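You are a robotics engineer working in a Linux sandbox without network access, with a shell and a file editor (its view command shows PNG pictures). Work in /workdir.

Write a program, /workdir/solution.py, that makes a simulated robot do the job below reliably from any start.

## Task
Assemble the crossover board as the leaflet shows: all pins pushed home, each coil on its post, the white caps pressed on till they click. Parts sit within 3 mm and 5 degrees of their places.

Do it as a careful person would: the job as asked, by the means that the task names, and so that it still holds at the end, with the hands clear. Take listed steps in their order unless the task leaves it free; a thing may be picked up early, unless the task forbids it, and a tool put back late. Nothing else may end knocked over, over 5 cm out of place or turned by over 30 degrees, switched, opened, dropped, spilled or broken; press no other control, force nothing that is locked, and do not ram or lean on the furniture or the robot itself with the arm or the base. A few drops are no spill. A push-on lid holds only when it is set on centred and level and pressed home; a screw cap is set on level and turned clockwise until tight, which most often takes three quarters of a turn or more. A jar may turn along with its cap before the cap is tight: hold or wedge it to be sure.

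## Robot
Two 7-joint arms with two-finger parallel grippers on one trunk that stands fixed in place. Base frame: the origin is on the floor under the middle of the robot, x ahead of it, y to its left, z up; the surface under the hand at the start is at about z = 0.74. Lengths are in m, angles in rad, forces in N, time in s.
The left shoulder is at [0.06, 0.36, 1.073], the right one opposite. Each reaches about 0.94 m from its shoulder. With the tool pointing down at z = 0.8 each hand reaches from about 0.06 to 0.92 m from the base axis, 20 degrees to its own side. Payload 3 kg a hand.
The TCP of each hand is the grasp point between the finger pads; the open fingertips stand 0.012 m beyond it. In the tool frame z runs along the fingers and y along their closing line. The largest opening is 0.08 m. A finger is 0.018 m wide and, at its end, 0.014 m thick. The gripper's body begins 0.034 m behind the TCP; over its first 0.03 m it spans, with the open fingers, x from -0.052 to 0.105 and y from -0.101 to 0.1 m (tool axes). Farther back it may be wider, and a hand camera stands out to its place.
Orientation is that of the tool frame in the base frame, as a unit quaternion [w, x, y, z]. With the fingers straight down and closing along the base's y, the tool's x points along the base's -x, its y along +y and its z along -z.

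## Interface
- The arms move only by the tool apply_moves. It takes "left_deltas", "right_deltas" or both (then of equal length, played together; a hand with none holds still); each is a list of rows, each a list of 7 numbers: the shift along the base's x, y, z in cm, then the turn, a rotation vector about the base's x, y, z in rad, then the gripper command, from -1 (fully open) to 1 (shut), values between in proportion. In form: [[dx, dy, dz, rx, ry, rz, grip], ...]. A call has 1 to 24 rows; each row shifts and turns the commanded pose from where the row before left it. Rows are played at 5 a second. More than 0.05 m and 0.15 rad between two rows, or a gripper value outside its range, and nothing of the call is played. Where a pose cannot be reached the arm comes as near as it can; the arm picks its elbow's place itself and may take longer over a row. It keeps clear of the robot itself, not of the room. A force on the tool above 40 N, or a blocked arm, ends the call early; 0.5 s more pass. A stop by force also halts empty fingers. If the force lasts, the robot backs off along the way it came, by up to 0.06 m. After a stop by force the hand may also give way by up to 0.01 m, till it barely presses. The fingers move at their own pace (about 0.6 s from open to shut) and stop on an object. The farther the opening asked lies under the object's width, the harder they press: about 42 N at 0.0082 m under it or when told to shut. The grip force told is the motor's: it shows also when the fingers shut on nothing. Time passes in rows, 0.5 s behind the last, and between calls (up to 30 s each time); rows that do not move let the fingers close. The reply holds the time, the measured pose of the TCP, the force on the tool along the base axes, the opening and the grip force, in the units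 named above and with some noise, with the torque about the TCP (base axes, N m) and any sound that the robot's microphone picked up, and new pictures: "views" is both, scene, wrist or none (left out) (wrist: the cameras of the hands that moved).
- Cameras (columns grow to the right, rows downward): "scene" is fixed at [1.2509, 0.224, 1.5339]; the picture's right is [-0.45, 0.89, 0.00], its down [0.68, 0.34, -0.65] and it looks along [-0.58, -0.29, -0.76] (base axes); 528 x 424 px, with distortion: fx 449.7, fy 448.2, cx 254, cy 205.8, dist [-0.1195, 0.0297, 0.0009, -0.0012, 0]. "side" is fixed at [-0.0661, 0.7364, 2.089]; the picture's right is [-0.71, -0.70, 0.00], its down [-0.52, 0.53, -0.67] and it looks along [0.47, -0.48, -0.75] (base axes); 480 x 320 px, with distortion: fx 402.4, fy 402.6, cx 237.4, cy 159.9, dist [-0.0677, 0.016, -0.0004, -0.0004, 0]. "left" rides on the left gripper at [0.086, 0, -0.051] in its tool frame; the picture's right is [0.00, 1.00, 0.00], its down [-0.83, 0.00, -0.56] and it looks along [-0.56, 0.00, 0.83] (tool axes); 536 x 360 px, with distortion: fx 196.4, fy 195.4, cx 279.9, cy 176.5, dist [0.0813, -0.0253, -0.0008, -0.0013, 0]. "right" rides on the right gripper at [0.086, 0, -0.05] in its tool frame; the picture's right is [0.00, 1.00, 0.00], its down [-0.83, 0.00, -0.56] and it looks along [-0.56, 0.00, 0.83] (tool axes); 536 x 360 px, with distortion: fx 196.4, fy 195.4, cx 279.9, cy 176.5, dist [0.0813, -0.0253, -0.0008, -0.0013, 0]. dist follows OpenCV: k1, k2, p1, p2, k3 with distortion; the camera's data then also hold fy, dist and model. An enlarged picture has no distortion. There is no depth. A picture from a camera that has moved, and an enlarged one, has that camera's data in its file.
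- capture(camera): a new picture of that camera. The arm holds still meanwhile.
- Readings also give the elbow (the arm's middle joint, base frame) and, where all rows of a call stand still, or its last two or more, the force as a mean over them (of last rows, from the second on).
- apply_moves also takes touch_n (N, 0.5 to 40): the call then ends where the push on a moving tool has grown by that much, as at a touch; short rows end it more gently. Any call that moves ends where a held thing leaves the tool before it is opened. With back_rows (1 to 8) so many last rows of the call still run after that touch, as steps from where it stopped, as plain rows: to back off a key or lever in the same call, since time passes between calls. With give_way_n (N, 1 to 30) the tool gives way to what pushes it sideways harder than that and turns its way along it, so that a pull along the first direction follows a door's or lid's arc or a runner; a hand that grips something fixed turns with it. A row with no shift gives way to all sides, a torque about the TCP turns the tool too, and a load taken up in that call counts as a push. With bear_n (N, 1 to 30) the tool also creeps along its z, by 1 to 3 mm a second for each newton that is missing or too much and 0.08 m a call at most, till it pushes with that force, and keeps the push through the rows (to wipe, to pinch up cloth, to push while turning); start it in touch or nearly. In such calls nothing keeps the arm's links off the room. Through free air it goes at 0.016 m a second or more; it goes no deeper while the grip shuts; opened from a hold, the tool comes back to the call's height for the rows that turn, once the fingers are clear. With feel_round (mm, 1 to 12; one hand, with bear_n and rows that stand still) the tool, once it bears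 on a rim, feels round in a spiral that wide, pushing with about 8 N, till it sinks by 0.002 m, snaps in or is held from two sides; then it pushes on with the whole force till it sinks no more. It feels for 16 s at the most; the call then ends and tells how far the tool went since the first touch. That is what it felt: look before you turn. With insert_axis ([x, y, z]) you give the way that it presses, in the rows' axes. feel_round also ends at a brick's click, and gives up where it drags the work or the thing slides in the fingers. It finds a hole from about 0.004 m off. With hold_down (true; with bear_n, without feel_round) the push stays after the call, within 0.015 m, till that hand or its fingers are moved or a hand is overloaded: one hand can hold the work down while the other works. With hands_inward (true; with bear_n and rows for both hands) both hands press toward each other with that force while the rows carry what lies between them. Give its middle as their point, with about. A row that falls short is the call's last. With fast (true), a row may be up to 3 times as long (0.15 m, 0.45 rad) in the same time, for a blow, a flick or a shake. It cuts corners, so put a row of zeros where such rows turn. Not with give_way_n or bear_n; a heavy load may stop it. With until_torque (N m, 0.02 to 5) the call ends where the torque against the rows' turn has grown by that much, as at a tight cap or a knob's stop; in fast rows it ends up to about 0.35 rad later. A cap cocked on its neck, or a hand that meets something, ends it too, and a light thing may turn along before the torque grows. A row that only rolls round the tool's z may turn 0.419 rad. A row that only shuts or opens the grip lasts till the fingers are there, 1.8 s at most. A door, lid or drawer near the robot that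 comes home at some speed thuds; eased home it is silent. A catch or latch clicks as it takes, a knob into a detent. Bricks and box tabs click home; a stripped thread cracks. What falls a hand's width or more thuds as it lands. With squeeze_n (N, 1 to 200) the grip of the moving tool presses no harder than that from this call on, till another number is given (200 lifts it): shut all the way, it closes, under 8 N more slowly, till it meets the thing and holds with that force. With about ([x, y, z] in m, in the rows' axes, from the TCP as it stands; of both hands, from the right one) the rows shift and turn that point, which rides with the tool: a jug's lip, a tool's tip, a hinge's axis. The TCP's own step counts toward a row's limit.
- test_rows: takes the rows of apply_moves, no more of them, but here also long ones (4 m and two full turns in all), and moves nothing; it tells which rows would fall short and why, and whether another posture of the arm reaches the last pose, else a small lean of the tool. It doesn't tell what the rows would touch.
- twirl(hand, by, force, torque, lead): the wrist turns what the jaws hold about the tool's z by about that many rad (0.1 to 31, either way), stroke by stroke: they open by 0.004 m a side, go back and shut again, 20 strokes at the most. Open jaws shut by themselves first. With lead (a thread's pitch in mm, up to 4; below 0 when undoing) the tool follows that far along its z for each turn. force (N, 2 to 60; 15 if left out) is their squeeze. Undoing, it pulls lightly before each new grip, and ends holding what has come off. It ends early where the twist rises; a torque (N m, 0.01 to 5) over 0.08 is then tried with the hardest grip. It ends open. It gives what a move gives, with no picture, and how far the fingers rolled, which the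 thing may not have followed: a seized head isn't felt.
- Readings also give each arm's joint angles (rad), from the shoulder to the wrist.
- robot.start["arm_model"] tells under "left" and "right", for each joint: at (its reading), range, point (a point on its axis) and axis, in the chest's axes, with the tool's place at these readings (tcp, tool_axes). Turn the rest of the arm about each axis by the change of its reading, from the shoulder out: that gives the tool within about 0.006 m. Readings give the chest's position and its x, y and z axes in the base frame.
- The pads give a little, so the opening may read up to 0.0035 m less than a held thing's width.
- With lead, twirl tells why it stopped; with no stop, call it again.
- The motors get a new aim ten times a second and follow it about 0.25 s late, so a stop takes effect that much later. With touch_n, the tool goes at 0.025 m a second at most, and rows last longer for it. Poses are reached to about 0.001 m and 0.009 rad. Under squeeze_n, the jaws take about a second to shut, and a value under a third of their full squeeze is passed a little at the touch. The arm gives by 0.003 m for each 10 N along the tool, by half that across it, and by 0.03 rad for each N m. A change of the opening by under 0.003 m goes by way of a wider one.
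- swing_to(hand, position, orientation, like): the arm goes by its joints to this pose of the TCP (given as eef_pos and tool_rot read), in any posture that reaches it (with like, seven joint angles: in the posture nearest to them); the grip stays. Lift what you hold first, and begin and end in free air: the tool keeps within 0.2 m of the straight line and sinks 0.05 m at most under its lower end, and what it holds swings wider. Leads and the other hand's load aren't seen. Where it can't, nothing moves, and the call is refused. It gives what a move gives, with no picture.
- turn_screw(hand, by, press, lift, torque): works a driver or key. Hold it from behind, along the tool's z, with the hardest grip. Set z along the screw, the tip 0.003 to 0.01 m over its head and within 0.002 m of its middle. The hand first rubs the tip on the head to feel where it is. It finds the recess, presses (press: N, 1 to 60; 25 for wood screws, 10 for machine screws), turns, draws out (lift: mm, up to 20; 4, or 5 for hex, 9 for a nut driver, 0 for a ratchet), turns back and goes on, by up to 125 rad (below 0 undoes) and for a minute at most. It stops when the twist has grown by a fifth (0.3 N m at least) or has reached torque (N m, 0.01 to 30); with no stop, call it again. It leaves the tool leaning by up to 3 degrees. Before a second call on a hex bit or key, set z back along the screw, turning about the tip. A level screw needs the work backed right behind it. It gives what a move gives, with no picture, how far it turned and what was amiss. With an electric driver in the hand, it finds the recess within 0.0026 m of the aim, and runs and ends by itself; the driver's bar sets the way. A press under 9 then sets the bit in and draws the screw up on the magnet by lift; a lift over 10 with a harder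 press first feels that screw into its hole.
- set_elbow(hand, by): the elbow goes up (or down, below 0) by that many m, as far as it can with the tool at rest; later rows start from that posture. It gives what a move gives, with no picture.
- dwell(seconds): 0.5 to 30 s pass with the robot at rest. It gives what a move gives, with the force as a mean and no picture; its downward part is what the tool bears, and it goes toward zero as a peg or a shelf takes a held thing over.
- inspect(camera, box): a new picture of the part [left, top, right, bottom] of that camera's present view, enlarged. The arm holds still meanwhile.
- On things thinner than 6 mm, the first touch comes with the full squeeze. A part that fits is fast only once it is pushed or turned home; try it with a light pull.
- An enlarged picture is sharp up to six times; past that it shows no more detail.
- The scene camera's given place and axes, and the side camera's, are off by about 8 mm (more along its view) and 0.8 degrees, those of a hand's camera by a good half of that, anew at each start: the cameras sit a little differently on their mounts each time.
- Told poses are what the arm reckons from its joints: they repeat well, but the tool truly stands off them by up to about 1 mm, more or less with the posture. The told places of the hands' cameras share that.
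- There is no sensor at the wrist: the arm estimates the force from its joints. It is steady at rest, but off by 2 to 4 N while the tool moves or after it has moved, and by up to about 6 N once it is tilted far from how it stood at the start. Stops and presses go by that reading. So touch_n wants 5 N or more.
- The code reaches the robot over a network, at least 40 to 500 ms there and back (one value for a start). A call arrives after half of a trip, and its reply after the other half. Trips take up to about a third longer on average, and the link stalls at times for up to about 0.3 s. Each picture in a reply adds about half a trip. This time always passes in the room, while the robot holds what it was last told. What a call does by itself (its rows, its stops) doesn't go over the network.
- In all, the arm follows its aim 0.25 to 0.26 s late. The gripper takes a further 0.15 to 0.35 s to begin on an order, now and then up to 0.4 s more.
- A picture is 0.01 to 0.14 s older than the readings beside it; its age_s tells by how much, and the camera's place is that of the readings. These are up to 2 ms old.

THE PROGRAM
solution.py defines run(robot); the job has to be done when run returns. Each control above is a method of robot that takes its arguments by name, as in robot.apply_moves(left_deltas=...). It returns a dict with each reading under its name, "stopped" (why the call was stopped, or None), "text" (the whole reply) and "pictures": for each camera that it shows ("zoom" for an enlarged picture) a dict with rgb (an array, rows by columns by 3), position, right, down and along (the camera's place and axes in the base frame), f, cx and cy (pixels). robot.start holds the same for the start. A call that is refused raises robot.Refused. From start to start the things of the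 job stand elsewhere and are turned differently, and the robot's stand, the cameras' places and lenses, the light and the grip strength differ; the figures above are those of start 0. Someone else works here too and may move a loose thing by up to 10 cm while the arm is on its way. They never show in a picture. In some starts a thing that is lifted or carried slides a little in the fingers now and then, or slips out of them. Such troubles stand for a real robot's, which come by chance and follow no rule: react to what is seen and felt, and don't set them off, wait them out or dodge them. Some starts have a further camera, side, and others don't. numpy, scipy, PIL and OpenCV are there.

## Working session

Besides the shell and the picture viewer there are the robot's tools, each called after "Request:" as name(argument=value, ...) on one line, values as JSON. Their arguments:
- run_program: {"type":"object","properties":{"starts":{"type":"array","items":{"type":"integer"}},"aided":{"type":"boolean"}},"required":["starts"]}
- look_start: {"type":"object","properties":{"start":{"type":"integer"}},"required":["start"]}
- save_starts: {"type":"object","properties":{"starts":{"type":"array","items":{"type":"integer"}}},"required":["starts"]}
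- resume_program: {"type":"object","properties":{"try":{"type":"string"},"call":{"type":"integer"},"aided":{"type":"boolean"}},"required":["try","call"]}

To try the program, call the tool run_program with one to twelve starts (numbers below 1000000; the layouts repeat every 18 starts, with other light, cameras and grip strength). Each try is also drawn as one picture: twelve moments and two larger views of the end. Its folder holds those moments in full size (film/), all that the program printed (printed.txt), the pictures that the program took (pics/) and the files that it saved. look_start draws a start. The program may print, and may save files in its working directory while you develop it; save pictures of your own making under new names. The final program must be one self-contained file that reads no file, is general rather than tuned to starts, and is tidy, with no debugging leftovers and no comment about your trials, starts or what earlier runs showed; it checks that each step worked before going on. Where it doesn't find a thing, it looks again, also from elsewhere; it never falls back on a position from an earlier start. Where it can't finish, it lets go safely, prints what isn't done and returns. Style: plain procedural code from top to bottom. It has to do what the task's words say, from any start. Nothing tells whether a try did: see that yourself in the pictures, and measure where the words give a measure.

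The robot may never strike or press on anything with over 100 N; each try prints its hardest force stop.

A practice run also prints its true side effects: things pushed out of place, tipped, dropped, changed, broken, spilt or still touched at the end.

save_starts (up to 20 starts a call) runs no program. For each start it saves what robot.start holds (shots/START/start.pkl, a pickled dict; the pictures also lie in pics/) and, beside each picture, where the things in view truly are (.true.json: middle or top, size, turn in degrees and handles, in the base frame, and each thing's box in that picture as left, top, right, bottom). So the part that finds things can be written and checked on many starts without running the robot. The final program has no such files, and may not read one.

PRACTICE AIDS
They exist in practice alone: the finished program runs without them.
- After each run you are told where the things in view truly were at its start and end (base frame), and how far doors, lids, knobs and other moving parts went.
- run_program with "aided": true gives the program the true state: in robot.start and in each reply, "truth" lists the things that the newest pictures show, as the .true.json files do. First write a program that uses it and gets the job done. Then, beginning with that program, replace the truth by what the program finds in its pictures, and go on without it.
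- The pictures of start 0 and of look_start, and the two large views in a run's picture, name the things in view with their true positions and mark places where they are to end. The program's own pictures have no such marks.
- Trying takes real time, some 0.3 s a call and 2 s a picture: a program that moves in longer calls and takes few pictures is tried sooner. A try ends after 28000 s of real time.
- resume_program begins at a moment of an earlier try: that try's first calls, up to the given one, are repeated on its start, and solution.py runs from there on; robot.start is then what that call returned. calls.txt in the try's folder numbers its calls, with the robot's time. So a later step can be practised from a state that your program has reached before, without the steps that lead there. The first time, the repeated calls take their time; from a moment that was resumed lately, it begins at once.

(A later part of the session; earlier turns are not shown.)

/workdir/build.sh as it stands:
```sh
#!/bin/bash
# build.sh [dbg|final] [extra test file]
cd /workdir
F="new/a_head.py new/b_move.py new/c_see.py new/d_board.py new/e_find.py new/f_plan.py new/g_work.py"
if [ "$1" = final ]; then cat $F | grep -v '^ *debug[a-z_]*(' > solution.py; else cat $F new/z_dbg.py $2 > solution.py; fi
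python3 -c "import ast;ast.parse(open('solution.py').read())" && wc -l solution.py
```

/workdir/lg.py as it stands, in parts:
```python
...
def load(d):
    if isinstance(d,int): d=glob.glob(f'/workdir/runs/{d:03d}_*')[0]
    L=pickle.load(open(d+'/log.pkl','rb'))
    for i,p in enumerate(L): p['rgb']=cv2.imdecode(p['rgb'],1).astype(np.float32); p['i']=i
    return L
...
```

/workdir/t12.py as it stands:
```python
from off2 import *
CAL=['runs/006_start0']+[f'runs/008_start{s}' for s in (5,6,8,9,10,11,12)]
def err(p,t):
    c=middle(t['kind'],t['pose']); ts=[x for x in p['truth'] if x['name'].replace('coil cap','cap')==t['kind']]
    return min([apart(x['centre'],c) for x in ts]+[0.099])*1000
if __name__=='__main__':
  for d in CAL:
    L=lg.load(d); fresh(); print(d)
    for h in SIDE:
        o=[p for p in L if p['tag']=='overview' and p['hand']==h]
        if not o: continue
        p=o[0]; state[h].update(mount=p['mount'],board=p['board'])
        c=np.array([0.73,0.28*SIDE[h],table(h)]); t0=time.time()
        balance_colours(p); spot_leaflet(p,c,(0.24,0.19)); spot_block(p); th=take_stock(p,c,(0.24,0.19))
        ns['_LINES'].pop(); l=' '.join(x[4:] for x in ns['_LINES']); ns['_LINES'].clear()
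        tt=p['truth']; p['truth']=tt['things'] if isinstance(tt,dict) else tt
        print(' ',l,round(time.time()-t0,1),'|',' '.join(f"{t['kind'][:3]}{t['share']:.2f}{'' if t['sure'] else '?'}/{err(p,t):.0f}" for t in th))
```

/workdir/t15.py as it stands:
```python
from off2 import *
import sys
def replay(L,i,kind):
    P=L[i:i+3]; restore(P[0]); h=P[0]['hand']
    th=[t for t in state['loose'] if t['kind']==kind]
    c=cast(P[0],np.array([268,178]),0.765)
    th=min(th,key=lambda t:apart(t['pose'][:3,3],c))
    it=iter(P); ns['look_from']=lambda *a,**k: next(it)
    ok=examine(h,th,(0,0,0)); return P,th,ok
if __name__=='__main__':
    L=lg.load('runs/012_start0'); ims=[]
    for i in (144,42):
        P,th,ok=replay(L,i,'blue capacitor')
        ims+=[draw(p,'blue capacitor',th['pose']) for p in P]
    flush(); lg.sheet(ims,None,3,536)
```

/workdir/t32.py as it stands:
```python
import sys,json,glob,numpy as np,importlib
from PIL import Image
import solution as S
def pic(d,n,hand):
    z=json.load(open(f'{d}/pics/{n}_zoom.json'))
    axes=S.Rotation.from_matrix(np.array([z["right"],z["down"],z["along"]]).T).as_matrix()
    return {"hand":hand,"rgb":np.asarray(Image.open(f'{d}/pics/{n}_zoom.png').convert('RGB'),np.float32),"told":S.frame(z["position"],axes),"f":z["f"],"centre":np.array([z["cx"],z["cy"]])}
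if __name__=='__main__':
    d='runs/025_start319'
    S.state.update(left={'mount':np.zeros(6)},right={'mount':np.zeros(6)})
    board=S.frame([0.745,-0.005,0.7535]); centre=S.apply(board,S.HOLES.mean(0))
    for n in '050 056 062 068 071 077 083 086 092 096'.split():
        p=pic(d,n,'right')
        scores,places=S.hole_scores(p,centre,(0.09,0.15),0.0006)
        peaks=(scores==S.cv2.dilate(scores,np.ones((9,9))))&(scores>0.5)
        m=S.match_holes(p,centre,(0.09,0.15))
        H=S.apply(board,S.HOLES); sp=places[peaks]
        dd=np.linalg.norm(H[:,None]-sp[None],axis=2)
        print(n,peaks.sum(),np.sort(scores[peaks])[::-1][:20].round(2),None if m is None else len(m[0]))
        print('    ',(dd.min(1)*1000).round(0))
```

```bash
cd /workdir && cat > t39.py <<'E'
# rank starts by how extreme their hand cameras and light are
import glob,json,numpy as np,cv2,sys,pickle
from PIL import Image
def stats(d,h):
    z=json.load(open(f'{d}/pics/000_{h}.json')); im=np.asarray(Image.open(f'{d}/pics/000_{h}.png').convert('RGB'),np.float32)
    R=np.array([z['right'],z['down'],z['along']]); s=1 if h=='left' else -1
    x,y=np.meshgrid(np.arange(0.55,0.88,0.002),s*np.arange(0.16,0.42,0.002)); P=np.stack([x,y,0*x+0.74],-1).reshape(-1,3)
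    K=np.array([[z.get('f',z.get('fx')),0,z['cx']],[0,z.get('fy',z.get('f')),z['cy']],[0,0,1]])
    u=cv2.projectPoints((P-z['position'])@R.T,np.zeros(3),np.zeros(3),K,np.array(z['dist']))[0][:,0].round().astype(int)
    u=u[(u>=0).all(1)&(u[:,0]<im.shape[1])&(u[:,1]<im.shape[0])]; px=im[u[:,1],u[:,0]]+1
    t=np.log(px[:,[0,2]]/px[:,1:2]); c,a,b=np.histogram2d(*t.T,bins=50,range=[(-.7,.3),(-.3,.7)]); i,j=np.unravel_index(cv2.blur(c,(3,3)).argmax(),c.shape)
    m=np.abs(t-[a[i]+.01,b[j]+.01]).max(1)<.05; med=np.median(px[m],0); g=im[...,1]
    hp=(g-cv2.GaussianBlur(g,(0,0),1.5))[u[m,1],u[m,0]]
    g1=np.abs(cv2.Laplacian(cv2.GaussianBlur(g,(0,0),0.7),-1)); g2=np.abs(cv2.Laplacian(cv2.GaussianBlur(g,(0,0),2),-1))
    return [np.log(med[0]/med[1]),np.log(med[2]/med[1]),med[1],np.median(np.abs(hp))*1.48,np.percentile(g1,99.5)/np.percentile(g2,99.5)]
N='tintR tintB G grain sharp'.split()
ds=sorted(glob.glob('shots/[4-9][0-9][0-9]'))+sorted(glob.glob('runs/02[25]_*'))
for h in ('left','right'):
    A=np.array([stats(d,h) for d in ds])
    for k,n in enumerate(N):
        o=np.argsort(A[:,k]); print(h,f'{n:6s}','med %.2f'%np.median(A[:,k]),'low',[(ds[i][-3:],round(float(A[i,k]),2)) for i in o[:3]],'high',[(ds[i][-3:],round(float(A[i,k]),2)) for i in o[::-1][:3]])
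E
python3 t39.py; (python3 t16.py survey '022s*' '023s*' '018s*' 2>&1 | tail -12 | diff - <(tail -12 /tmp/before_survey.txt) > /tmp/d1.txt) ; cat /tmp/d1.txt | tail -20
```

```text
left tintR  med -0.18 low [('408', -0.35), ('534', -0.3), ('407', -0.28)] high [('469', -0.05), ('461', -0.11), ('539', -0.11)]
left tintB  med 0.12 low [('469', 0.04), ('505', 0.04), ('522', 0.05)] high [('408', 0.19), ('322', 0.18), ('507', 0.18)]
left G      med 147.00 low [('499', 104.0), ('319', 111.0), ('320', 111.0)] high [('498', 222.0), ('479', 210.0), ('484', 200.0)]
left grain  med 1.28 low [('462', 0.7), ('482', 0.73), ('409', 0.73)] high [('316', 2.33), ('307', 2.31), ('442', 2.3)]
left sharp  med 4.07 low [('545', 2.7), ('536', 2.7), ('323', 2.71)] high [('507', 5.65), ('440', 5.5), ('519', 5.45)]
right tintR  med -0.17 low [('551', -0.28), ('533', -0.25), ('446', -0.25)] high [('306', -0.01), ('435', -0.1), ('302', -0.1)]
right tintB  med 0.10 low [('306', 0.02), ('522', 0.03), ('438', 0.05)] high [('551', 0.2), ('479', 0.18), ('421', 0.17)]
right G      med 133.00 low [('314', 76.0), ('556', 81.0), ('516', 91.0)] high [('549', 191.0), ('435', 184.0), ('506', 180.0)]
right grain  med 1.31 low [('539', 0.7), ('517', 0.72), ('324', 0.75)] high [('465', 2.54), ('325', 2.44), ('434', 2.35)]
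right sharp  med 3.99 low [('463', 2.66), ('501', 2.68), ('467', 2.75)] high [('423', 5.77), ('420', 5.77), ('459', 5.67)]
1,5c1,12
< Traceback (most recent call last):
<   File "/workdir/t16.py", line 17, in <module>
<     if 'gain' not in state[h]: balance_colours(p); spot_leaflet(p,c,(0.24,0.19))
<                                ~~~~~~~~~~~~~~~^^^
< TypeError: balance_colours() missing 2 required positional arguments: 'centre' and 'half'
---
> runs/018_start242 92 cap 0.56 90
> runs/023_start252 41 orange connector 0.61 99
> large coil        149 min [1.   0.36] median [1.  1.5] max [ 1. 99.]
> medium coil       77 min [1.   0.16] median [1.   1.62] max [ 1. 99.]
> cap               665 min [0.9  0.06] median [1.   1.69] max [ 1. 99.]
> small coil        113 min [0.92 0.27] median [1.   1.41] max [ 1. 99.]
> white resistor    145 min [0.96 0.06] median [1.   1.84] max [ 1. 99.]
> green resistor    73 min [0.94 0.29] median [0.99 1.79] max [ 1. 99.]
> red capacitor     296 min [0.73 0.12] median [0.99 1.71] max [ 1. 99.]
> yellow capacitor  327 min [0.87 0.14] median [1.   1.93] max [ 1. 99.]
> blue capacitor    256 min [0.76 0.03] median [0.98 1.32] max [ 1. 99.]
> orange connector  219 min [0.84 0.16] median [0.93 1.75] max [ 1. 99.]
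```

```bash
cd /workdir && sed -i 's/balance_colours(p);/balance_colours(p,c,(0.24,0.19));/' t16.py t30.py t36.py t37.py && diff -r new new_bak_025; (python3 t16.py survey '022s*' '023s*' '018s*' > /tmp/after_survey.txt 2>&1 & python3 t16.py hold '023s*' '018s*' > /tmp/after_hold.txt 2>&1; wait); diff /tmp/after_survey.txt /tmp/before_survey.txt | head -24; diff /tmp/after_hold.txt /tmp/before_hold.txt | head
```

```text
diff -r new/a_head.py new_bak_025/a_head.py
53,54c53
<           "red capacitor": [(-15, 11, 0.36, 1.0, 35)],
<           "blue capacitor": [(215, 260, 0.42, 1.0, 35), (219, 260, 0.33, 1.0, 35), (224, 300, 0.25, 1.0, 35)],
---
>           "red capacitor": [(-15, 11, 0.36, 1.0, 35)], "blue capacitor": [(215, 260, 0.42, 1.0, 35)],
diff -r new/c_see.py new_bak_025/c_see.py
69,71c69,71
< def balance_colours(picture, centre, half):
<     """Learn the camera's colour cast from the table, the commonest colour round centre."""
<     pixels = plan_view(picture, picture["rgb"], centre, half, CELL)[0].reshape(-1, 3) + 1
---
> def balance_colours(picture):
>     """Learn the camera's colour cast from the table, the commonest colour in a wide picture."""
>     pixels = picture["rgb"].reshape(-1, 3) + 1
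73c73
<     counts, reds, blues = np.histogram2d(*tint.T, bins=50, range=[(-0.7, 0.3), (-0.3, 0.7)])
---
>     counts, reds, blues = np.histogram2d(*tint.T, bins=30, range=[(-0.6, 0.0), (0.0, 0.6)])
136,139d135
< def outlines(mask):
<     return cv2.findContours(mask, cv2.RETR_EXTERNAL, cv2.CHAIN_APPROX_SIMPLE)[0]
< 
< 
151,154d146
<     mask = mask.astype(np.uint8)
<     if kind == "blue capacitor":              # it may show no more than a thin ring round its silver top
<         for outline in outlines(mask):
<             cv2.fillConvexPoly(mask, cv2.convexHull(outline), 1)
157c149
<         mask = cv2.morphologyEx(mask, operation, disc(max(radius / pixel, 1)))
---
>         mask = cv2.morphologyEx(mask.astype(np.uint8), operation, disc(max(radius / pixel, 1)))
159c151
<     for outline in outlines(mask):
---
>     for outline in cv2.findContours(mask, cv2.RETR_EXTERNAL, cv2.CHAIN_APPROX_SIMPLE)[0]:
diff -r new/d_board.py new_bak_025/d_board.py
40c40
<         for i, j in np.argwhere((np.abs(np.abs(stretch) - 1) < 0.2) & (np.abs(np.angle(stretch)) < 0.8)):
---
>         for i, j in np.argwhere((np.abs(np.abs(stretch) - 1) < 0.08) & (np.abs(np.angle(stretch)) < 0.8)):
diff -r new/e_find.py new_bak_025/e_find.py
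136c136
<         balance_colours(picture, centre, half)
---
>         balance_colours(picture)
235,236d234
<     if kind in PITCH and "block" in state:
<         searches.insert(1, (own, state["block"][:2, 3]))
14,16c14,15
< white resistor    145 min [0.96 0.06] median [1.   1.83] max [ 1. 99.]
< blue capacitor    258 min [0.72 0.12] median [0.99 1.33] max [ 1. 99.]
< green resistor    73 min [0.94 0.29] median [0.99 1.78] max [ 1. 99.]
---
> white resistor    145 min [0.96 0.06] median [1.   1.84] max [ 1. 99.]
> green resistor    73 min [0.94 0.29] median [0.99 1.79] max [ 1. 99.]
18c17,18
< yellow capacitor  327 min [0.87 0.12] median [1.   1.93] max [ 1. 99.]
---
> yellow capacitor  327 min [0.87 0.14] median [1.   1.93] max [ 1. 99.]
> blue capacitor    256 min [0.76 0.03] median [0.98 1.32] max [ 1. 99.]
19,24c19,24
< runs/018_start243 [0] hold p56 [-0.  -0.2 -0.5] 0.0deg q1.00 gap0.0208 err=[ 0.4 -0.6  3.1] true yaw 5.0 tilt 6
< runs/018_start243 [0] hold p57 [ 0.   0.4 -0.1] 0.0deg q0.99 gap0.0208 err=[ 0.4 -0.8  3.4] true yaw -18.0 tilt 6
< runs/018_start243 [0] hold p58 [ 0.  -0.3 -0.2] 0.0deg q0.99 gap0.0208 err=[0.1 0.2 3.5] true yaw 16.0 tilt 6
< runs/018_start243 [0] hold p59 [-0.   0.6  0.2] 0.0deg q0.97 gap0.0208 err=[ 0.5 -0.5  3.7] true yaw -30.0 tilt 6
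< runs/023_start244 [0] hold p40 [-0.  -0.3  1.8] 0.0deg q0.46 gap0.0207 err=[-4.   0.   2.1] true yaw -104.0 tilt 16
< runs/023_start244 [0] hold p53 [ 0.  -0.3  2.3] 0.0deg q1.00 gap0.0207 err=[ 0.4 -1.5  2.5] true yaw -84.0 tilt 12
---
> runs/018_start243 [0] hold p56 [-0.  -0.2 -0.5] 0.0deg q0.94 gap0.0208 err=[ 0.4 -0.6  3.1] true yaw 5.0 tilt 6
> runs/018_start243 [0] hold p57 [ 0.   0.4 -0.1] 0.0deg q0.93 gap0.0208 err=[ 0.4 -0.8  3.4] true yaw -18.0 tilt 6
```

```bash
cd /workdir && timeout 560 python3 t16.py examine '023s*' > /tmp/after_ex.txt 2>&1; python3 - <<'E'
import re,numpy as np
def load(f):
    return [(l.split()[0],float(re.search(r' q([\d.]+)',l).group(1)) if ' q' in l else -1,l) for l in open(f)]
a,b=load('/tmp/before_ex.txt'),load('/tmp/after_ex.txt'); print(len(a),len(b))
d=[(y[1]-x[1],x,y) for x,y in zip(a,b) if abs(x[1]-y[1])>0.005]
print(len(d),np.round(sorted(t[0] for t in d),2))
for t in d:
    if t[0]<-0.04: print(t[1][2][:230].strip()); print(t[2][2][:230].strip())
E
./build.sh dbg
```

```text
142 142
15 [-0.03 -0.03 -0.02 -0.02 -0.02 -0.01  0.01  0.01  0.01  0.01  0.02  0.02
  0.02  0.05  0.12]
1536 solution.py
```

Request:
run_program(starts=[319,322,408,469,499,498,479,551,556,549,463,465], aided=true)

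```text
start 319: the program ran to its end; ended at 639 s after 435 calls; force stops 0; side effects: none; picture: runs/034_start319/film.png
truly, at the start (base frame, m): large coil middle [0.823, 0.251, 0.751], turned -89.0 degrees; small coil middle [0.741, 0.328, 0.751], turned -63.0 degrees; medium coil middle [0.613, 0.147, 0.751], turned -124.0 degrees; white resistor middle [0.699, -0.275, 0.76], turned -91.0 degrees; green resistor middle [0.748, -0.351, 0.76], turned -91.0 degrees; white resistor middle [0.698, -0.351, 0.76], turned -91.0 degrees; red capacitor middle [0.849, -0.277, 0.768], turned -91.0 degrees; yellow capacitor middle [0.749, -0.275, 0.765], turned -91.0 degrees; blue capacitor middle [0.848, -0.353, 0.769], turned -91.0 degrees; yellow capacitor middle [0.798, -0.352, 0.765], turned -91.0 degrees; orange connector middle [0.799, -0.276, 0.761], turned -91.0 degrees; coil cap middle [0.682, 0.177, 0.746], turned -69.0 degrees; coil cap middle [0.72, 0.23, 0.746], turned -95.0 degrees; coil cap middle [0.668, 0.247, 0.746], turned -85.0 degrees; kitting block middle [0.773, -0.314, 0.748], turned -91.0 degrees; crossover board middle [0.745, -0.005, 0.764], turned -90.0 degrees
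truly, at the end (base frame, m): large coil middle [0.792, 0.086, 0.764], turned -164.0 degrees; small coil middle [0.791, -0.004, 0.764], turned -47.0 degrees; medium coil middle [0.792, -0.095, 0.764], turned -88.0 degrees; white resistor middle [0.737, -0.095, 0.757], turned -90.0 degrees; green resistor middle [0.736, -0.005, 0.758], turned -90.0 degrees; white resistor middle [0.736, 0.086, 0.758], turned -90.0 degrees; red capacitor middle [0.69, 0.094, 0.766], turned -90.0 degrees; yellow capacitor middle [0.69, 0.042, 0.762], turned -90.0 degrees; blue capacitor middle [0.69, -0.002, 0.767], turned -90.0 degrees; yellow capacitor middle [0.691, -0.046, 0.762], turned -90.0 degrees; orange connector middle [0.691, -0.1, 0.759], turned -90.0 degrees; coil cap middle [0.791, -0.004, 0.782], turned -70.0 degrees; coil cap middle [0.791, 0.086, 0.782], turned -110.0 degrees; coil cap middle [0.792, -0.094, 0.782], turned -68.0 degrees; kitting block middle [0.773, -0.314, 0.748], turned -91.0 degrees

start 322: the program ran to its end; ended at 590 s after 418 calls; force stops 0; side effects: none; picture: runs/034_start322/film.png
truly, at the start (base frame, m): large coil middle [0.859, 0.2, 0.751], turned -94.0 degrees; small coil middle [0.723, 0.343, 0.751], turned -62.0 degrees; medium coil middle [0.713, 0.193, 0.751], turned -91.0 degrees; white resistor middle [0.648, -0.263, 0.76], turned -95.0 degrees; green resistor middle [0.691, -0.343, 0.76], turned -95.0 degrees; white resistor middle [0.641, -0.339, 0.76], turned -95.0 degrees; red capacitor middle [0.797, -0.276, 0.768], turned -95.0 degrees; yellow capacitor middle [0.698, -0.268, 0.765], turned -95.0 degrees; blue capacitor middle [0.791, -0.352, 0.769], turned -95.0 degrees; yellow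 capacitor middle [0.741, -0.348, 0.765], turned -95.0 degrees; orange connector middle [0.748, -0.272, 0.761], turned -95.0 degrees; coil cap middle [0.56, 0.212, 0.746], turned -121.0 degrees; coil cap middle [0.606, 0.258, 0.746], turned -85.0 degrees; coil cap middle [0.619, 0.302, 0.746], turned -129.0 degrees; kitting block middle [0.719, -0.308, 0.748], turned -95.0 degrees; crossover board middle [0.745, -0.005, 0.764], turned -90.0 degrees
truly, at the end (base frame, m): large coil middle [0.792, 0.085, 0.764], turned -94.0 degrees; small coil middle [0.791, -0.005, 0.764], turned -62.0 degrees; medium coil middle [0.791, -0.096, 0.764], turned -76.0 degrees; white resistor middle [0.737, -0.095, 0.757], turned -90.0 degrees; green resistor middle [0.737, -0.005, 0.758], turned -90.0 degrees; white resistor middle [0.737, 0.085, 0.757], turned -90.0 degrees; red capacitor middle [0.691, 0.093, 0.766], turned -90.0 degrees; yellow capacitor middle [0.691, 0.041, 0.762], turned -90.0 degrees; blue capacitor middle [0.691, -0.002, 0.766], turned -90.0 degrees; yellow capacitor middle [0.691, -0.046, 0.762], turned -90.0 degrees; orange connector middle [0.691, -0.101, 0.759], turned -90.0 degrees; coil cap middle [0.792, -0.095, 0.782], turned -122.0 degrees; coil cap middle [0.792, -0.005, 0.782], turned -85.0 degrees; coil cap middle [0.792, 0.085, 0.782], turned -145.0 degrees; kitting block middle [0.719, -0.308, 0.748], turned -95.0 degrees

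start 408: the program ran to its end; ended at 653 s after 435 calls; force stops 0; side effects: none; picture: runs/034_start408/film.png
truly, at the start (base frame, m): large coil middle [0.814, 0.265, 0.751], turned -125.0 degrees; small coil middle [0.689, 0.337, 0.751], turned -79.0 degrees; medium coil middle [0.709, 0.225, 0.751], turned -90.0 degrees; white resistor middle [0.654, -0.236, 0.76], turned -90.0 degrees; green resistor middle [0.704, -0.312, 0.76], turned -90.0 degrees; white resistor middle [0.654, -0.312, 0.76], turned -90.0 degrees; red capacitor middle [0.804, -0.236, 0.768], turned -90.0 degrees; yellow capacitor middle [0.704, -0.236, 0.765], turned -90.0 degrees; blue capacitor middle [0.804, -0.312, 0.769], turned -90.0 degrees; yellow capacitor middle [0.754, -0.312, 0.765], turned -90.0 degrees; orange connector middle [0.754, -0.236, 0.761], turned -90.0 degrees; coil cap middle [0.594, 0.104, 0.746], turned -86.0 degrees; coil cap middle [0.648, 0.26, 0.746], turned -92.0 degrees; coil cap middle [0.648, 0.187, 0.746], turned -118.0 degrees; crossover board middle [0.745, -0.005, 0.764], turned -90.0 degrees; kitting block middle [0.729, -0.274, 0.748], turned -90.0 degrees
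truly, at the end (base frame, m): large coil middle [0.791, 0.085, 0.764], turned 161.0 degrees; small coil middle [0.792, -0.005, 0.764], turned -72.0 degrees; medium coil middle [0.791, -0.095, 0.764], turned 105.0 degrees; white resistor middle [0.736, -0.095, 0.758], turned -90.0 degrees; green resistor middle [0.736, -0.005, 0.758], turned -90.0 degrees; white resistor middle [0.736, 0.085, 0.758], turned -90.0 degrees; red capacitor middle [0.69, 0.093, 0.765], turned -90.0 degrees; yellow capacitor middle [0.69, 0.041, 0.762], turned -90.0 degrees; blue capacitor middle [0.69, -0.002, 0.766], turned -90.0 degrees; yellow capacitor middle [0.69, -0.046, 0.762], turned -90.0 degrees; orange connector middle [0.69, -0.101, 0.759], turned -90.0 degrees; coil cap middle [0.791, -0.095, 0.782], turned -72.0 degrees; coil cap middle [0.791, -0.005, 0.782], turned -92.0 degrees; coil cap middle [0.791, 0.085, 0.782], turned -133.0 degrees; kitting block middle [0.729, -0.274, 0.748], turned -90.0 degrees

start 469: the program ran to its end; ended at 718 s after 433 calls; force stops 0; side effects: none; picture: runs/034_start469/film.png
truly, at the start (base frame, m): large coil middle [0.88, 0.195, 0.751], turned -99.0 degrees; small coil middle [0.837, 0.28, 0.751], turned -68.0 degrees; medium coil middle [0.744, 0.221, 0.751], turned -120.0 degrees; white resistor middle [0.644, -0.275, 0.76], turned -82.0 degrees; green resistor middle [0.705, -0.343, 0.76], turned -82.0 degrees; white resistor middle [0.655, -0.35, 0.76], turned -82.0 degrees; red capacitor middle [0.793, -0.253, 0.768], turned -82.0 degrees; yellow capacitor middle [0.694, -0.268, 0.765], turned -82.0 degrees; blue capacitor middle [0.804, -0.329, 0.769], turned -82.0 degrees; yellow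 capacitor middle [0.754, -0.336, 0.765], turned -82.0 degrees; orange connector middle [0.743, -0.261, 0.761], turned -82.0 degrees; coil cap middle [0.599, 0.123, 0.746], turned -68.0 degrees; coil cap middle [0.751, 0.327, 0.746], turned -71.0 degrees; coil cap middle [0.596, 0.212, 0.746], turned -88.0 degrees; kitting block middle [0.724, -0.302, 0.748], turned -82.0 degrees; crossover board middle [0.745, -0.005, 0.764], turned -90.0 degrees
truly, at the end (base frame, m): large coil middle [0.792, 0.085, 0.764], turned -114.0 degrees; small coil middle [0.791, -0.004, 0.764], turned -68.0 degrees; medium coil middle [0.792, -0.095, 0.764], turned 76.0 degrees; white resistor middle [0.736, 0.085, 0.758], turned -90.0 degrees; green resistor middle [0.736, -0.005, 0.758], turned -90.0 degrees; white resistor middle [0.737, -0.095, 0.758], turned -90.0 degrees; red capacitor middle [0.69, 0.093, 0.765], turned -90.0 degrees; yellow capacitor middle [0.69, 0.041, 0.762], turned -90.0 degrees; blue capacitor middle [0.69, -0.002, 0.766], turned -90.0 degrees; yellow capacitor middle [0.69, -0.046, 0.762], turned -90.0 degrees; orange connector middle [0.691, -0.101, 0.759], turned -90.0 degrees; coil cap middle [0.791, -0.005, 0.782], turned -68.0 degrees; coil cap middle [0.791, 0.085, 0.782], turned -86.0 degrees; coil cap middle [0.792, -0.095, 0.782], turned -88.0 degrees; kitting block middle [0.723, -0.302, 0.748], turned -82.0 degrees

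start 499: the program ran to its end; ended at 724 s after 410 calls; force stops 0; side effects: none; picture: runs/034_start499/film.png
truly, at the start (base frame, m): large coil middle [0.823, 0.251, 0.751], turned -89.0 degrees; small coil middle [0.741, 0.328, 0.751], turned -63.0 degrees; medium coil middle [0.613, 0.147, 0.751], turned -124.0 degrees; white resistor middle [0.699, -0.275, 0.76], turned -91.0 degrees; green resistor middle [0.748, -0.351, 0.76], turned -91.0 degrees; white resistor middle [0.698, -0.351, 0.76], turned -91.0 degrees; red capacitor middle [0.849, -0.277, 0.768], turned -91.0 degrees; yellow capacitor middle [0.749, -0.275, 0.765], turned -91.0 degrees; blue capacitor middle [0.848, -0.353, 0.769], turned -91.0 degrees; yellow capacitor middle [0.798, -0.352, 0.765], turned -91.0 degrees; orange connector middle [0.799, -0.276, 0.761], turned -91.0 degrees; coil cap middle [0.682, 0.177, 0.746], turned -69.0 degrees; coil cap middle [0.72, 0.23, 0.746], turned -95.0 degrees; coil cap middle [0.668, 0.247, 0.746], turned -85.0 degrees; kitting block middle [0.773, -0.314, 0.748], turned -91.0 degrees; crossover board middle [0.745, -0.005, 0.764], turned -90.0 degrees
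truly, at the end (base frame, m): large coil middle [0.791, 0.086, 0.764], turned -104.0 degrees; small coil middle [0.791, -0.004, 0.764], turned -47.0 degrees; medium coil middle [0.791, -0.095, 0.764], turned 147.0 degrees; white resistor middle [0.736, -0.095, 0.758], turned -90.0 degrees; green resistor middle [0.736, -0.005, 0.758], turned -90.0 degrees; white resistor middle [0.736, 0.085, 0.757], turned -90.0 degrees; red capacitor middle [0.69, 0.093, 0.765], turned -90.0 degrees; yellow capacitor middle [0.69, 0.041, 0.762], turned -90.0 degrees; blue capacitor middle [0.69, -0.002, 0.767], turned -90.0 degrees; yellow capacitor middle [0.69, -0.046, 0.762], turned -90.0 degrees; orange connector middle [0.69, -0.101, 0.759], turned -90.0 degrees; coil cap middle [0.791, -0.005, 0.782], turned -70.0 degrees; coil cap middle [0.791, 0.085, 0.782], turned -109.0 degrees; coil cap middle [0.791, -0.095, 0.782], turned -83.0 degrees; kitting block middle [0.773, -0.314, 0.748], turned -91.0 degrees

start 498: the program ran to its end; ended at 638 s after 410 calls; force stops 0; side effects: none; picture: runs/034_start498/film.png
truly, at the start (base frame, m): large coil middle [0.814, 0.265, 0.751], turned -125.0 degrees; small coil middle [0.689, 0.337, 0.751], turned -79.0 degrees; medium coil middle [0.709, 0.226, 0.751], turned -90.0 degrees; white resistor middle [0.654, -0.236, 0.76], turned -90.0 degrees; green resistor middle [0.704, -0.312, 0.76], turned -90.0 degrees; white resistor middle [0.654, -0.312, 0.76], turned -90.0 degrees; red capacitor middle [0.804, -0.236, 0.768], turned -90.0 degrees; yellow capacitor middle [0.704, -0.236, 0.765], turned -90.0 degrees; blue capacitor middle [0.804, -0.312, 0.769], turned -90.0 degrees; yellow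 capacitor middle [0.754, -0.312, 0.765], turned -90.0 degrees; orange connector middle [0.754, -0.236, 0.761], turned -90.0 degrees; coil cap middle [0.594, 0.104, 0.746], turned -86.0 degrees; coil cap middle [0.648, 0.26, 0.746], turned -92.0 degrees; coil cap middle [0.648, 0.187, 0.746], turned -118.0 degrees; kitting block middle [0.729, -0.274, 0.748], turned -90.0 degrees; crossover board middle [0.745, -0.005, 0.764], turned -90.0 degrees
truly, at the end (base frame, m): large coil middle [0.792, 0.086, 0.764], turned -139.0 degrees; small coil middle [0.791, -0.004, 0.764], turned -64.0 degrees; medium coil middle [0.791, -0.094, 0.764], turned 105.0 degrees; white resistor middle [0.737, -0.095, 0.758], turned -90.0 degrees; green resistor middle [0.736, -0.005, 0.758], turned -90.0 degrees; white resistor middle [0.736, 0.085, 0.758], turned -90.0 degrees; red capacitor middle [0.69, 0.093, 0.765], turned -90.0 degrees; yellow capacitor middle [0.69, 0.041, 0.762], turned -90.0 degrees; blue capacitor middle [0.69, -0.002, 0.767], turned -90.0 degrees; yellow capacitor middle [0.69, -0.046, 0.762], turned -90.0 degrees; orange connector middle [0.691, -0.101, 0.759], turned -90.0 degrees; coil cap middle [0.792, -0.095, 0.782], turned -71.0 degrees; coil cap middle [0.791, -0.005, 0.782], turned -92.0 degrees; coil cap middle [0.791, 0.085, 0.782], turned -133.0 degrees; kitting block middle [0.729, -0.274, 0.748], turned -90.0 degrees

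start 479: the program ran to its end; ended at 594 s after 413 calls; force stops 0; side effects: none; picture: runs/034_start479/film.png
truly, at the start (base frame, m): large coil middle [0.833, 0.199, 0.751], turned -74.0 degrees; small coil middle [0.716, 0.285, 0.751], turned -94.0 degrees; medium coil middle [0.75, 0.211, 0.751], turned -84.0 degrees; white resistor middle [0.695, -0.269, 0.76], turned -78.0 degrees; green resistor middle [0.76, -0.333, 0.76], turned -78.0 degrees; white resistor middle [0.712, -0.343, 0.76], turned -78.0 degrees; red capacitor middle [0.842, -0.237, 0.768], turned -78.0 degrees; yellow capacitor middle [0.744, -0.258, 0.765], turned -78.0 degrees; blue capacitor middle [0.858, -0.311, 0.769], turned -78.0 degrees; yellow capacitor middle [0.809, -0.322, 0.765], turned -78.0 degrees; orange connector middle [0.793, -0.248, 0.761], turned -78.0 degrees; coil cap middle [0.583, 0.081, 0.746], turned -91.0 degrees; coil cap middle [0.677, 0.188, 0.746], turned -98.0 degrees; coil cap middle [0.76, 0.325, 0.746], turned -94.0 degrees; crossover board middle [0.745, -0.005, 0.764], turned -90.0 degrees; kitting block middle [0.777, -0.29, 0.748], turned -78.0 degrees
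truly, at the end (base frame, m): large coil middle [0.792, 0.085, 0.764], turned -89.0 degrees; small coil middle [0.791, -0.005, 0.764], turned -78.0 degrees; medium coil middle [0.792, -0.095, 0.764], turned 127.0 degrees; white resistor middle [0.736, 0.085, 0.758], turned -90.0 degrees; green resistor middle [0.737, -0.005, 0.757], turned -90.0 degrees; white resistor middle [0.737, -0.095, 0.757], turned -90.0 degrees; red capacitor middle [0.69, 0.093, 0.766], turned -90.0 degrees; yellow capacitor middle [0.69, 0.041, 0.762], turned -90.0 degrees; blue capacitor middle [0.691, -0.002, 0.767], turned -90.0 degrees; yellow capacitor middle [0.691, -0.046, 0.762], turned -90.0 degrees; orange connector middle [0.691, -0.101, 0.759], turned -90.0 degrees; coil cap middle [0.792, -0.095, 0.782], turned -79.0 degrees; coil cap middle [0.792, -0.005, 0.782], turned -98.0 degrees; coil cap middle [0.791, 0.085, 0.782], turned -109.0 degrees; kitting block middle [0.777, -0.29, 0.748], turned -78.0 degrees

start 551: the program ran to its end; ended at 584 s after 407 calls; force stops 0; side effects: none; picture: runs/034_start551/film.png
truly, at the start (base frame, m): large coil middle [0.833, 0.2, 0.751], turned -74.0 degrees; small coil middle [0.716, 0.286, 0.751], turned -94.0 degrees; medium coil middle [0.75, 0.212, 0.751], turned -84.0 degrees; white resistor middle [0.695, -0.269, 0.76], turned -78.0 degrees; green resistor middle [0.761, -0.332, 0.76], turned -78.0 degrees; white resistor middle [0.712, -0.343, 0.76], turned -78.0 degrees; red capacitor middle [0.842, -0.237, 0.768], turned -78.0 degrees; yellow capacitor middle [0.744, -0.258, 0.765], turned -78.0 degrees; blue capacitor middle [0.858, -0.311, 0.769], turned -78.0 degrees; yellow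 capacitor middle [0.809, -0.322, 0.765], turned -78.0 degrees; orange connector middle [0.793, -0.247, 0.761], turned -78.0 degrees; coil cap middle [0.583, 0.081, 0.746], turned -91.0 degrees; coil cap middle [0.677, 0.188, 0.746], turned -98.0 degrees; coil cap middle [0.76, 0.325, 0.746], turned -94.0 degrees; kitting block middle [0.777, -0.29, 0.748], turned -78.0 degrees; crossover board middle [0.745, -0.005, 0.764], turned -90.0 degrees
truly, at the end (base frame, m): large coil middle [0.791, 0.085, 0.764], turned -89.0 degrees; small coil middle [0.791, -0.005, 0.764], turned -78.0 degrees; medium coil middle [0.791, -0.095, 0.764], turned 126.0 degrees; white resistor middle [0.736, 0.085, 0.758], turned -90.0 degrees; green resistor middle [0.736, -0.005, 0.757], turned -90.0 degrees; white resistor middle [0.737, -0.095, 0.757], turned -90.0 degrees; red capacitor middle [0.69, 0.093, 0.766], turned -90.0 degrees; yellow capacitor middle [0.69, 0.041, 0.762], turned -90.0 degrees; blue capacitor middle [0.69, -0.002, 0.766], turned -90.0 degrees; yellow capacitor middle [0.69, -0.047, 0.762], turned -90.0 degrees; orange connector middle [0.691, -0.101, 0.759], turned -90.0 degrees; coil cap middle [0.792, -0.095, 0.782], turned -76.0 degrees; coil cap middle [0.791, -0.005, 0.782], turned -98.0 degrees; coil cap middle [0.791, 0.085, 0.782], turned -109.0 degrees; kitting block middle [0.778, -0.29, 0.748], turned -78.0 degrees

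start 556: the program ran to its end; ended at 745 s after 423 calls; force stops 0; side effects: none; picture: runs/034_start556/film.png
truly, at the start (base frame, m): large coil middle [0.859, 0.2, 0.751], turned -94.0 degrees; small coil middle [0.723, 0.343, 0.751], turned -62.0 degrees; medium coil middle [0.713, 0.193, 0.751], turned -91.0 degrees; white resistor middle [0.648, -0.263, 0.76], turned -95.0 degrees; green resistor middle [0.691, -0.343, 0.76], turned -95.0 degrees; white resistor middle [0.641, -0.339, 0.76], turned -95.0 degrees; red capacitor middle [0.797, -0.276, 0.768], turned -95.0 degrees; yellow capacitor middle [0.698, -0.268, 0.765], turned -95.0 degrees; blue capacitor middle [0.791, -0.352, 0.769], turned -95.0 degrees; yellow capacitor middle [0.741, -0.348, 0.765], turned -95.0 degrees; orange connector middle [0.748, -0.272, 0.761], turned -95.0 degrees; coil cap middle [0.56, 0.212, 0.746], turned -121.0 degrees; coil cap middle [0.606, 0.258, 0.746], turned -85.0 degrees; coil cap middle [0.619, 0.302, 0.746], turned -129.0 degrees; kitting block middle [0.719, -0.308, 0.748], turned -95.0 degrees; crossover board middle [0.745, -0.005, 0.764], turned -90.0 degrees
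truly, at the end (base frame, m): large coil middle [0.792, 0.085, 0.764], turned -94.0 degrees; small coil middle [0.791, -0.004, 0.764], turned -62.0 degrees; medium coil middle [0.791, -0.095, 0.764], turned -76.0 degrees; white resistor middle [0.737, -0.095, 0.758], turned -90.0 degrees; green resistor middle [0.737, -0.005, 0.758], turned -90.0 degrees; white resistor middle [0.736, 0.085, 0.758], turned -90.0 degrees; red capacitor middle [0.69, 0.093, 0.766], turned -90.0 degrees; yellow capacitor middle [0.69, 0.041, 0.762], turned -90.0 degrees; blue capacitor middle [0.69, -0.002, 0.767], turned -90.0 degrees; yellow capacitor middle [0.691, -0.046, 0.762], turned -90.0 degrees; orange connector middle [0.691, -0.101, 0.758], turned -90.0 degrees; coil cap middle [0.792, -0.095, 0.782], turned -106.0 degrees; coil cap middle [0.792, -0.005, 0.782], turned -85.0 degrees; coil cap middle [0.791, 0.085, 0.782], turned -144.0 degrees; kitting block middle [0.72, -0.308, 0.748], turned -95.0 degrees

start 549: the program ran to its end; ended at 571 s after 416 calls; force stops 0; side effects: none; picture: runs/034_start549/film.png
truly, at the start (base frame, m): large coil middle [0.813, 0.271, 0.751], turned -94.0 degrees; small coil middle [0.794, 0.341, 0.751], turned -82.0 degrees; medium coil middle [0.702, 0.24, 0.751], turned -108.0 degrees; white resistor middle [0.616, -0.215, 0.76], turned -90.0 degrees; green resistor middle [0.666, -0.291, 0.76], turned -90.0 degrees; white resistor middle [0.616, -0.291, 0.76], turned -90.0 degrees; red capacitor middle [0.766, -0.215, 0.768], turned -90.0 degrees; yellow capacitor middle [0.666, -0.215, 0.765], turned -90.0 degrees; blue capacitor middle [0.766, -0.291, 0.769], turned -90.0 degrees; yellow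 capacitor middle [0.716, -0.291, 0.765], turned -90.0 degrees; orange connector middle [0.716, -0.215, 0.761], turned -90.0 degrees; coil cap middle [0.606, 0.222, 0.746], turned -121.0 degrees; coil cap middle [0.723, 0.308, 0.746], turned -66.0 degrees; coil cap middle [0.555, 0.272, 0.746], turned -68.0 degrees; kitting block middle [0.691, -0.253, 0.748], turned -90.0 degrees; crossover board middle [0.745, -0.005, 0.764], turned -90.0 degrees
truly, at the end (base frame, m): large coil middle [0.792, 0.086, 0.764], turned -168.0 degrees; small coil middle [0.791, -0.004, 0.764], turned -68.0 degrees; medium coil middle [0.792, -0.095, 0.764], turned 87.0 degrees; white resistor middle [0.737, -0.095, 0.758], turned -90.0 degrees; green resistor middle [0.737, -0.005, 0.758], turned -90.0 degrees; white resistor middle [0.737, 0.085, 0.758], turned -90.0 degrees; red capacitor middle [0.691, 0.093, 0.766], turned -90.0 degrees; yellow capacitor middle [0.691, 0.041, 0.762], turned -90.0 degrees; blue capacitor middle [0.691, -0.002, 0.767], turned -90.0 degrees; yellow capacitor middle [0.691, -0.046, 0.762], turned -90.0 degrees; orange connector middle [0.691, -0.101, 0.759], turned -90.0 degrees; coil cap middle [0.792, -0.005, 0.782], turned -122.0 degrees; coil cap middle [0.792, 0.085, 0.782], turned -81.0 degrees; coil cap middle [0.792, -0.095, 0.782], turned -68.0 degrees; kitting block middle [0.69, -0.253, 0.748], turned -90.0 degrees

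start 463: the program ran to its end; ended at 639 s after 430 calls; force stops 0; side effects: none; picture: runs/034_start463/film.png
truly, at the start (base frame, m): large coil middle [0.823, 0.251, 0.751], turned -89.0 degrees; small coil middle [0.741, 0.328, 0.751], turned -63.0 degrees; medium coil middle [0.613, 0.147, 0.751], turned -124.0 degrees; white resistor middle [0.699, -0.275, 0.76], turned -91.0 degrees; green resistor middle [0.748, -0.351, 0.76], turned -91.0 degrees; white resistor middle [0.698, -0.351, 0.76], turned -91.0 degrees; red capacitor middle [0.849, -0.277, 0.768], turned -91.0 degrees; yellow capacitor middle [0.749, -0.275, 0.765], turned -91.0 degrees; blue capacitor middle [0.848, -0.353, 0.769], turned -91.0 degrees; yellow capacitor middle [0.798, -0.352, 0.765], turned -91.0 degrees; orange connector middle [0.799, -0.276, 0.761], turned -91.0 degrees; coil cap middle [0.682, 0.177, 0.746], turned -69.0 degrees; coil cap middle [0.72, 0.23, 0.746], turned -95.0 degrees; coil cap middle [0.668, 0.247, 0.746], turned -85.0 degrees; kitting block middle [0.773, -0.314, 0.748], turned -91.0 degrees; crossover board middle [0.745, -0.005, 0.764], turned -90.0 degrees
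truly, at the end (base frame, m): large coil middle [0.791, 0.085, 0.764], turned -164.0 degrees; small coil middle [0.791, -0.005, 0.764], turned -72.0 degrees; medium coil middle [0.791, -0.096, 0.764], turned 146.0 degrees; white resistor middle [0.736, -0.096, 0.758], turned -90.0 degrees; green resistor middle [0.736, -0.005, 0.758], turned -90.0 degrees; white resistor middle [0.736, 0.085, 0.758], turned -90.0 degrees; red capacitor middle [0.69, 0.093, 0.766], turned -90.0 degrees; yellow capacitor middle [0.69, 0.041, 0.762], turned -90.0 degrees; blue capacitor middle [0.69, -0.002, 0.767], turned -90.0 degrees; yellow capacitor middle [0.69, -0.046, 0.762], turned -90.0 degrees; orange connector middle [0.69, -0.101, 0.759], turned -90.0 degrees; coil cap middle [0.791, -0.005, 0.782], turned -88.0 degrees; coil cap middle [0.791, 0.085, 0.782], turned -110.0 degrees; coil cap middle [0.791, -0.095, 0.782], turned -69.0 degrees; kitting block middle [0.774, -0.314, 0.748], turned -91.0 degrees

start 465: the program ran to its end; ended at 679 s after 498 calls; force stops 0; side effects: none; picture: runs/034_start465/film.png
truly, at the start (base frame, m): large coil middle [0.853, 0.207, 0.751], turned -120.0 degrees; small coil middle [0.781, 0.349, 0.751], turned -56.0 degrees; medium coil middle [0.589, 0.084, 0.751], turned -64.0 degrees; white resistor middle [0.653, -0.265, 0.76], turned -98.0 degrees; green resistor middle [0.692, -0.347, 0.76], turned -98.0 degrees; white resistor middle [0.643, -0.34, 0.76], turned -98.0 degrees; red capacitor middle [0.802, -0.285, 0.768], turned -98.0 degrees; yellow capacitor middle [0.703, -0.272, 0.765], turned -98.0 degrees; blue capacitor middle [0.792, -0.361, 0.769], turned -98.0 degrees; yellow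 capacitor middle [0.742, -0.354, 0.765], turned -98.0 degrees; orange connector middle [0.752, -0.279, 0.761], turned -98.0 degrees; coil cap middle [0.684, 0.247, 0.746], turned -97.0 degrees; coil cap middle [0.594, 0.266, 0.746], turned -56.0 degrees; coil cap middle [0.753, 0.291, 0.746], turned -58.0 degrees; crossover board middle [0.745, -0.005, 0.764], turned -90.0 degrees; kitting block middle [0.722, -0.313, 0.748], turned -98.0 degrees
truly, at the end (base frame, m): large coil middle [0.791, 0.086, 0.764], turned -120.0 degrees; small coil middle [0.792, -0.004, 0.764], turned -56.0 degrees; medium coil middle [0.791, -0.095, 0.764], turned -101.0 degrees; white resistor middle [0.736, -0.095, 0.757], turned -90.0 degrees; green resistor middle [0.736, -0.005, 0.757], turned -90.0 degrees; white resistor middle [0.736, 0.085, 0.758], turned -90.0 degrees; red capacitor middle [0.69, 0.093, 0.766], turned 90.0 degrees; yellow capacitor middle [0.69, 0.041, 0.762], turned -90.0 degrees; blue capacitor middle [0.69, -0.002, 0.767], turned -90.0 degrees; yellow capacitor middle [0.69, -0.046, 0.762], turned -90.0 degrees; orange connector middle [0.69, -0.101, 0.758], turned -90.0 degrees; coil cap middle [0.791, -0.005, 0.782], turned -112.0 degrees; coil cap middle [0.791, -0.095, 0.782], turned -41.0 degrees; coil cap middle [0.791, 0.085, 0.782], turned -72.0 degrees; kitting block middle [0.724, -0.313, 0.748], turned -98.0 degrees
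```

```bash
cd /workdir; cat sm.py | head -30; python3 sm.py 034 170 2>&1 | cut -c1-200 | head -90
```

```text
# sm.py RUN : one-line summaries of unusual events per start
import sys,glob,re
for d in sorted(glob.glob(f'runs/{int(sys.argv[1]):03d}_start*'),key=lambda d:int(d.split('start')[1])):
    ev=[];step='';plans=0
    for l in open(d+'/trace.txt'):
        if l.startswith('   .'): continue
        n,_,l=l.strip().partition(' '); 
        if l.startswith('STEP'): step=l[5:].replace('cap on the ','cap-').replace(' coil',''); plans=0
        elif l.startswith('plan'):
            plans+=1
            w=l.split()
            if plans>1 or w[1]!='seat': ev.append(f'{step}:{w[1]}-{w[2]}{w[3][0]}')
        elif l.startswith('STOP'): ev.append(f'{step}:'+('LOST' if 'left the tool' in l else l[:70]))
        elif l.startswith('felt'):
            if 'True' not in l: ev.append(f'{step}:felt'+l.split('[')[1].split(']')[0].split()[2])
        elif l.startswith('hold'):
            v=[float(x) for x in l.split('[')[1].split(']')[0].split()]; q=float(re.search(r'q([\d.]+)',l).group(1))
            if abs(v[2])>2 or q<0.45: ev.append(f'{step}:slid{v[2]:.0f}(q{q})')
        elif l.startswith('near'):
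            q=float(re.search(r'q([\d.]+)',l).group(1))
            if q<0.7: ev.append(f'{step}:near q{q} '+l.split()[1])
        elif l.startswith('examined'): ev.append(f'{step}:exam '+l.split()[1]+' '+re.search(r' q([\d.]+)',l).group(1)+' z'+l.split(' z [')[1].split(']')[0].split()[2])
        elif l.startswith('DROP '): ev.append(f'{step}:DROP')
        elif l.startswith('FAILED'): ev.append(f'{step}:FAILED')
        elif l.startswith('test_rows'): ev.append('TR')
        elif l.startswith('CRASH'): ev.append('CRASH')
        elif l.startswith('END'): end=l
    s='';last=None
    for e in ev:
        a,_,b=e.partition(':')
319 END 638.8 14  | medium:near q0.6 p39 exam p41 0.93 z1. seat-yr felt-0.5 | large:felt0.
322 END 590.0 14  | medium:slid-4(q0.52)
408 END 653.1 14  | small:near q0.69 p43 exam p45 0.95 z1. seat-yl felt0.1 | large:felt-1.4
463 END 638.4 14  | small:near q0.0 p43 exam p45 0.93 z1. seat-yl
465 END 677.4 14  | C1:LOST exam p38 0.83 z0. stan-xr slid-2(q0.82) exam p44 0.73 z1. seat-yr | medium:near q0.64 p50 exam p52 0.96 z1. seat-yl felt-0.2
469 END 718.1 14  | medium:felt-1.6 | large:near q0.01 p47 exam p49 0.94 z1. seat-yl felt-1.8
479 END 594.0 14  | medium:felt-1.2 | large:felt-0.4
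498 END 637.3 14 
499 END 722.1 14 
549 END 569.6 14  | large:felt-0.2
551 END 583.6 14 
556 END 742.8 14 
```

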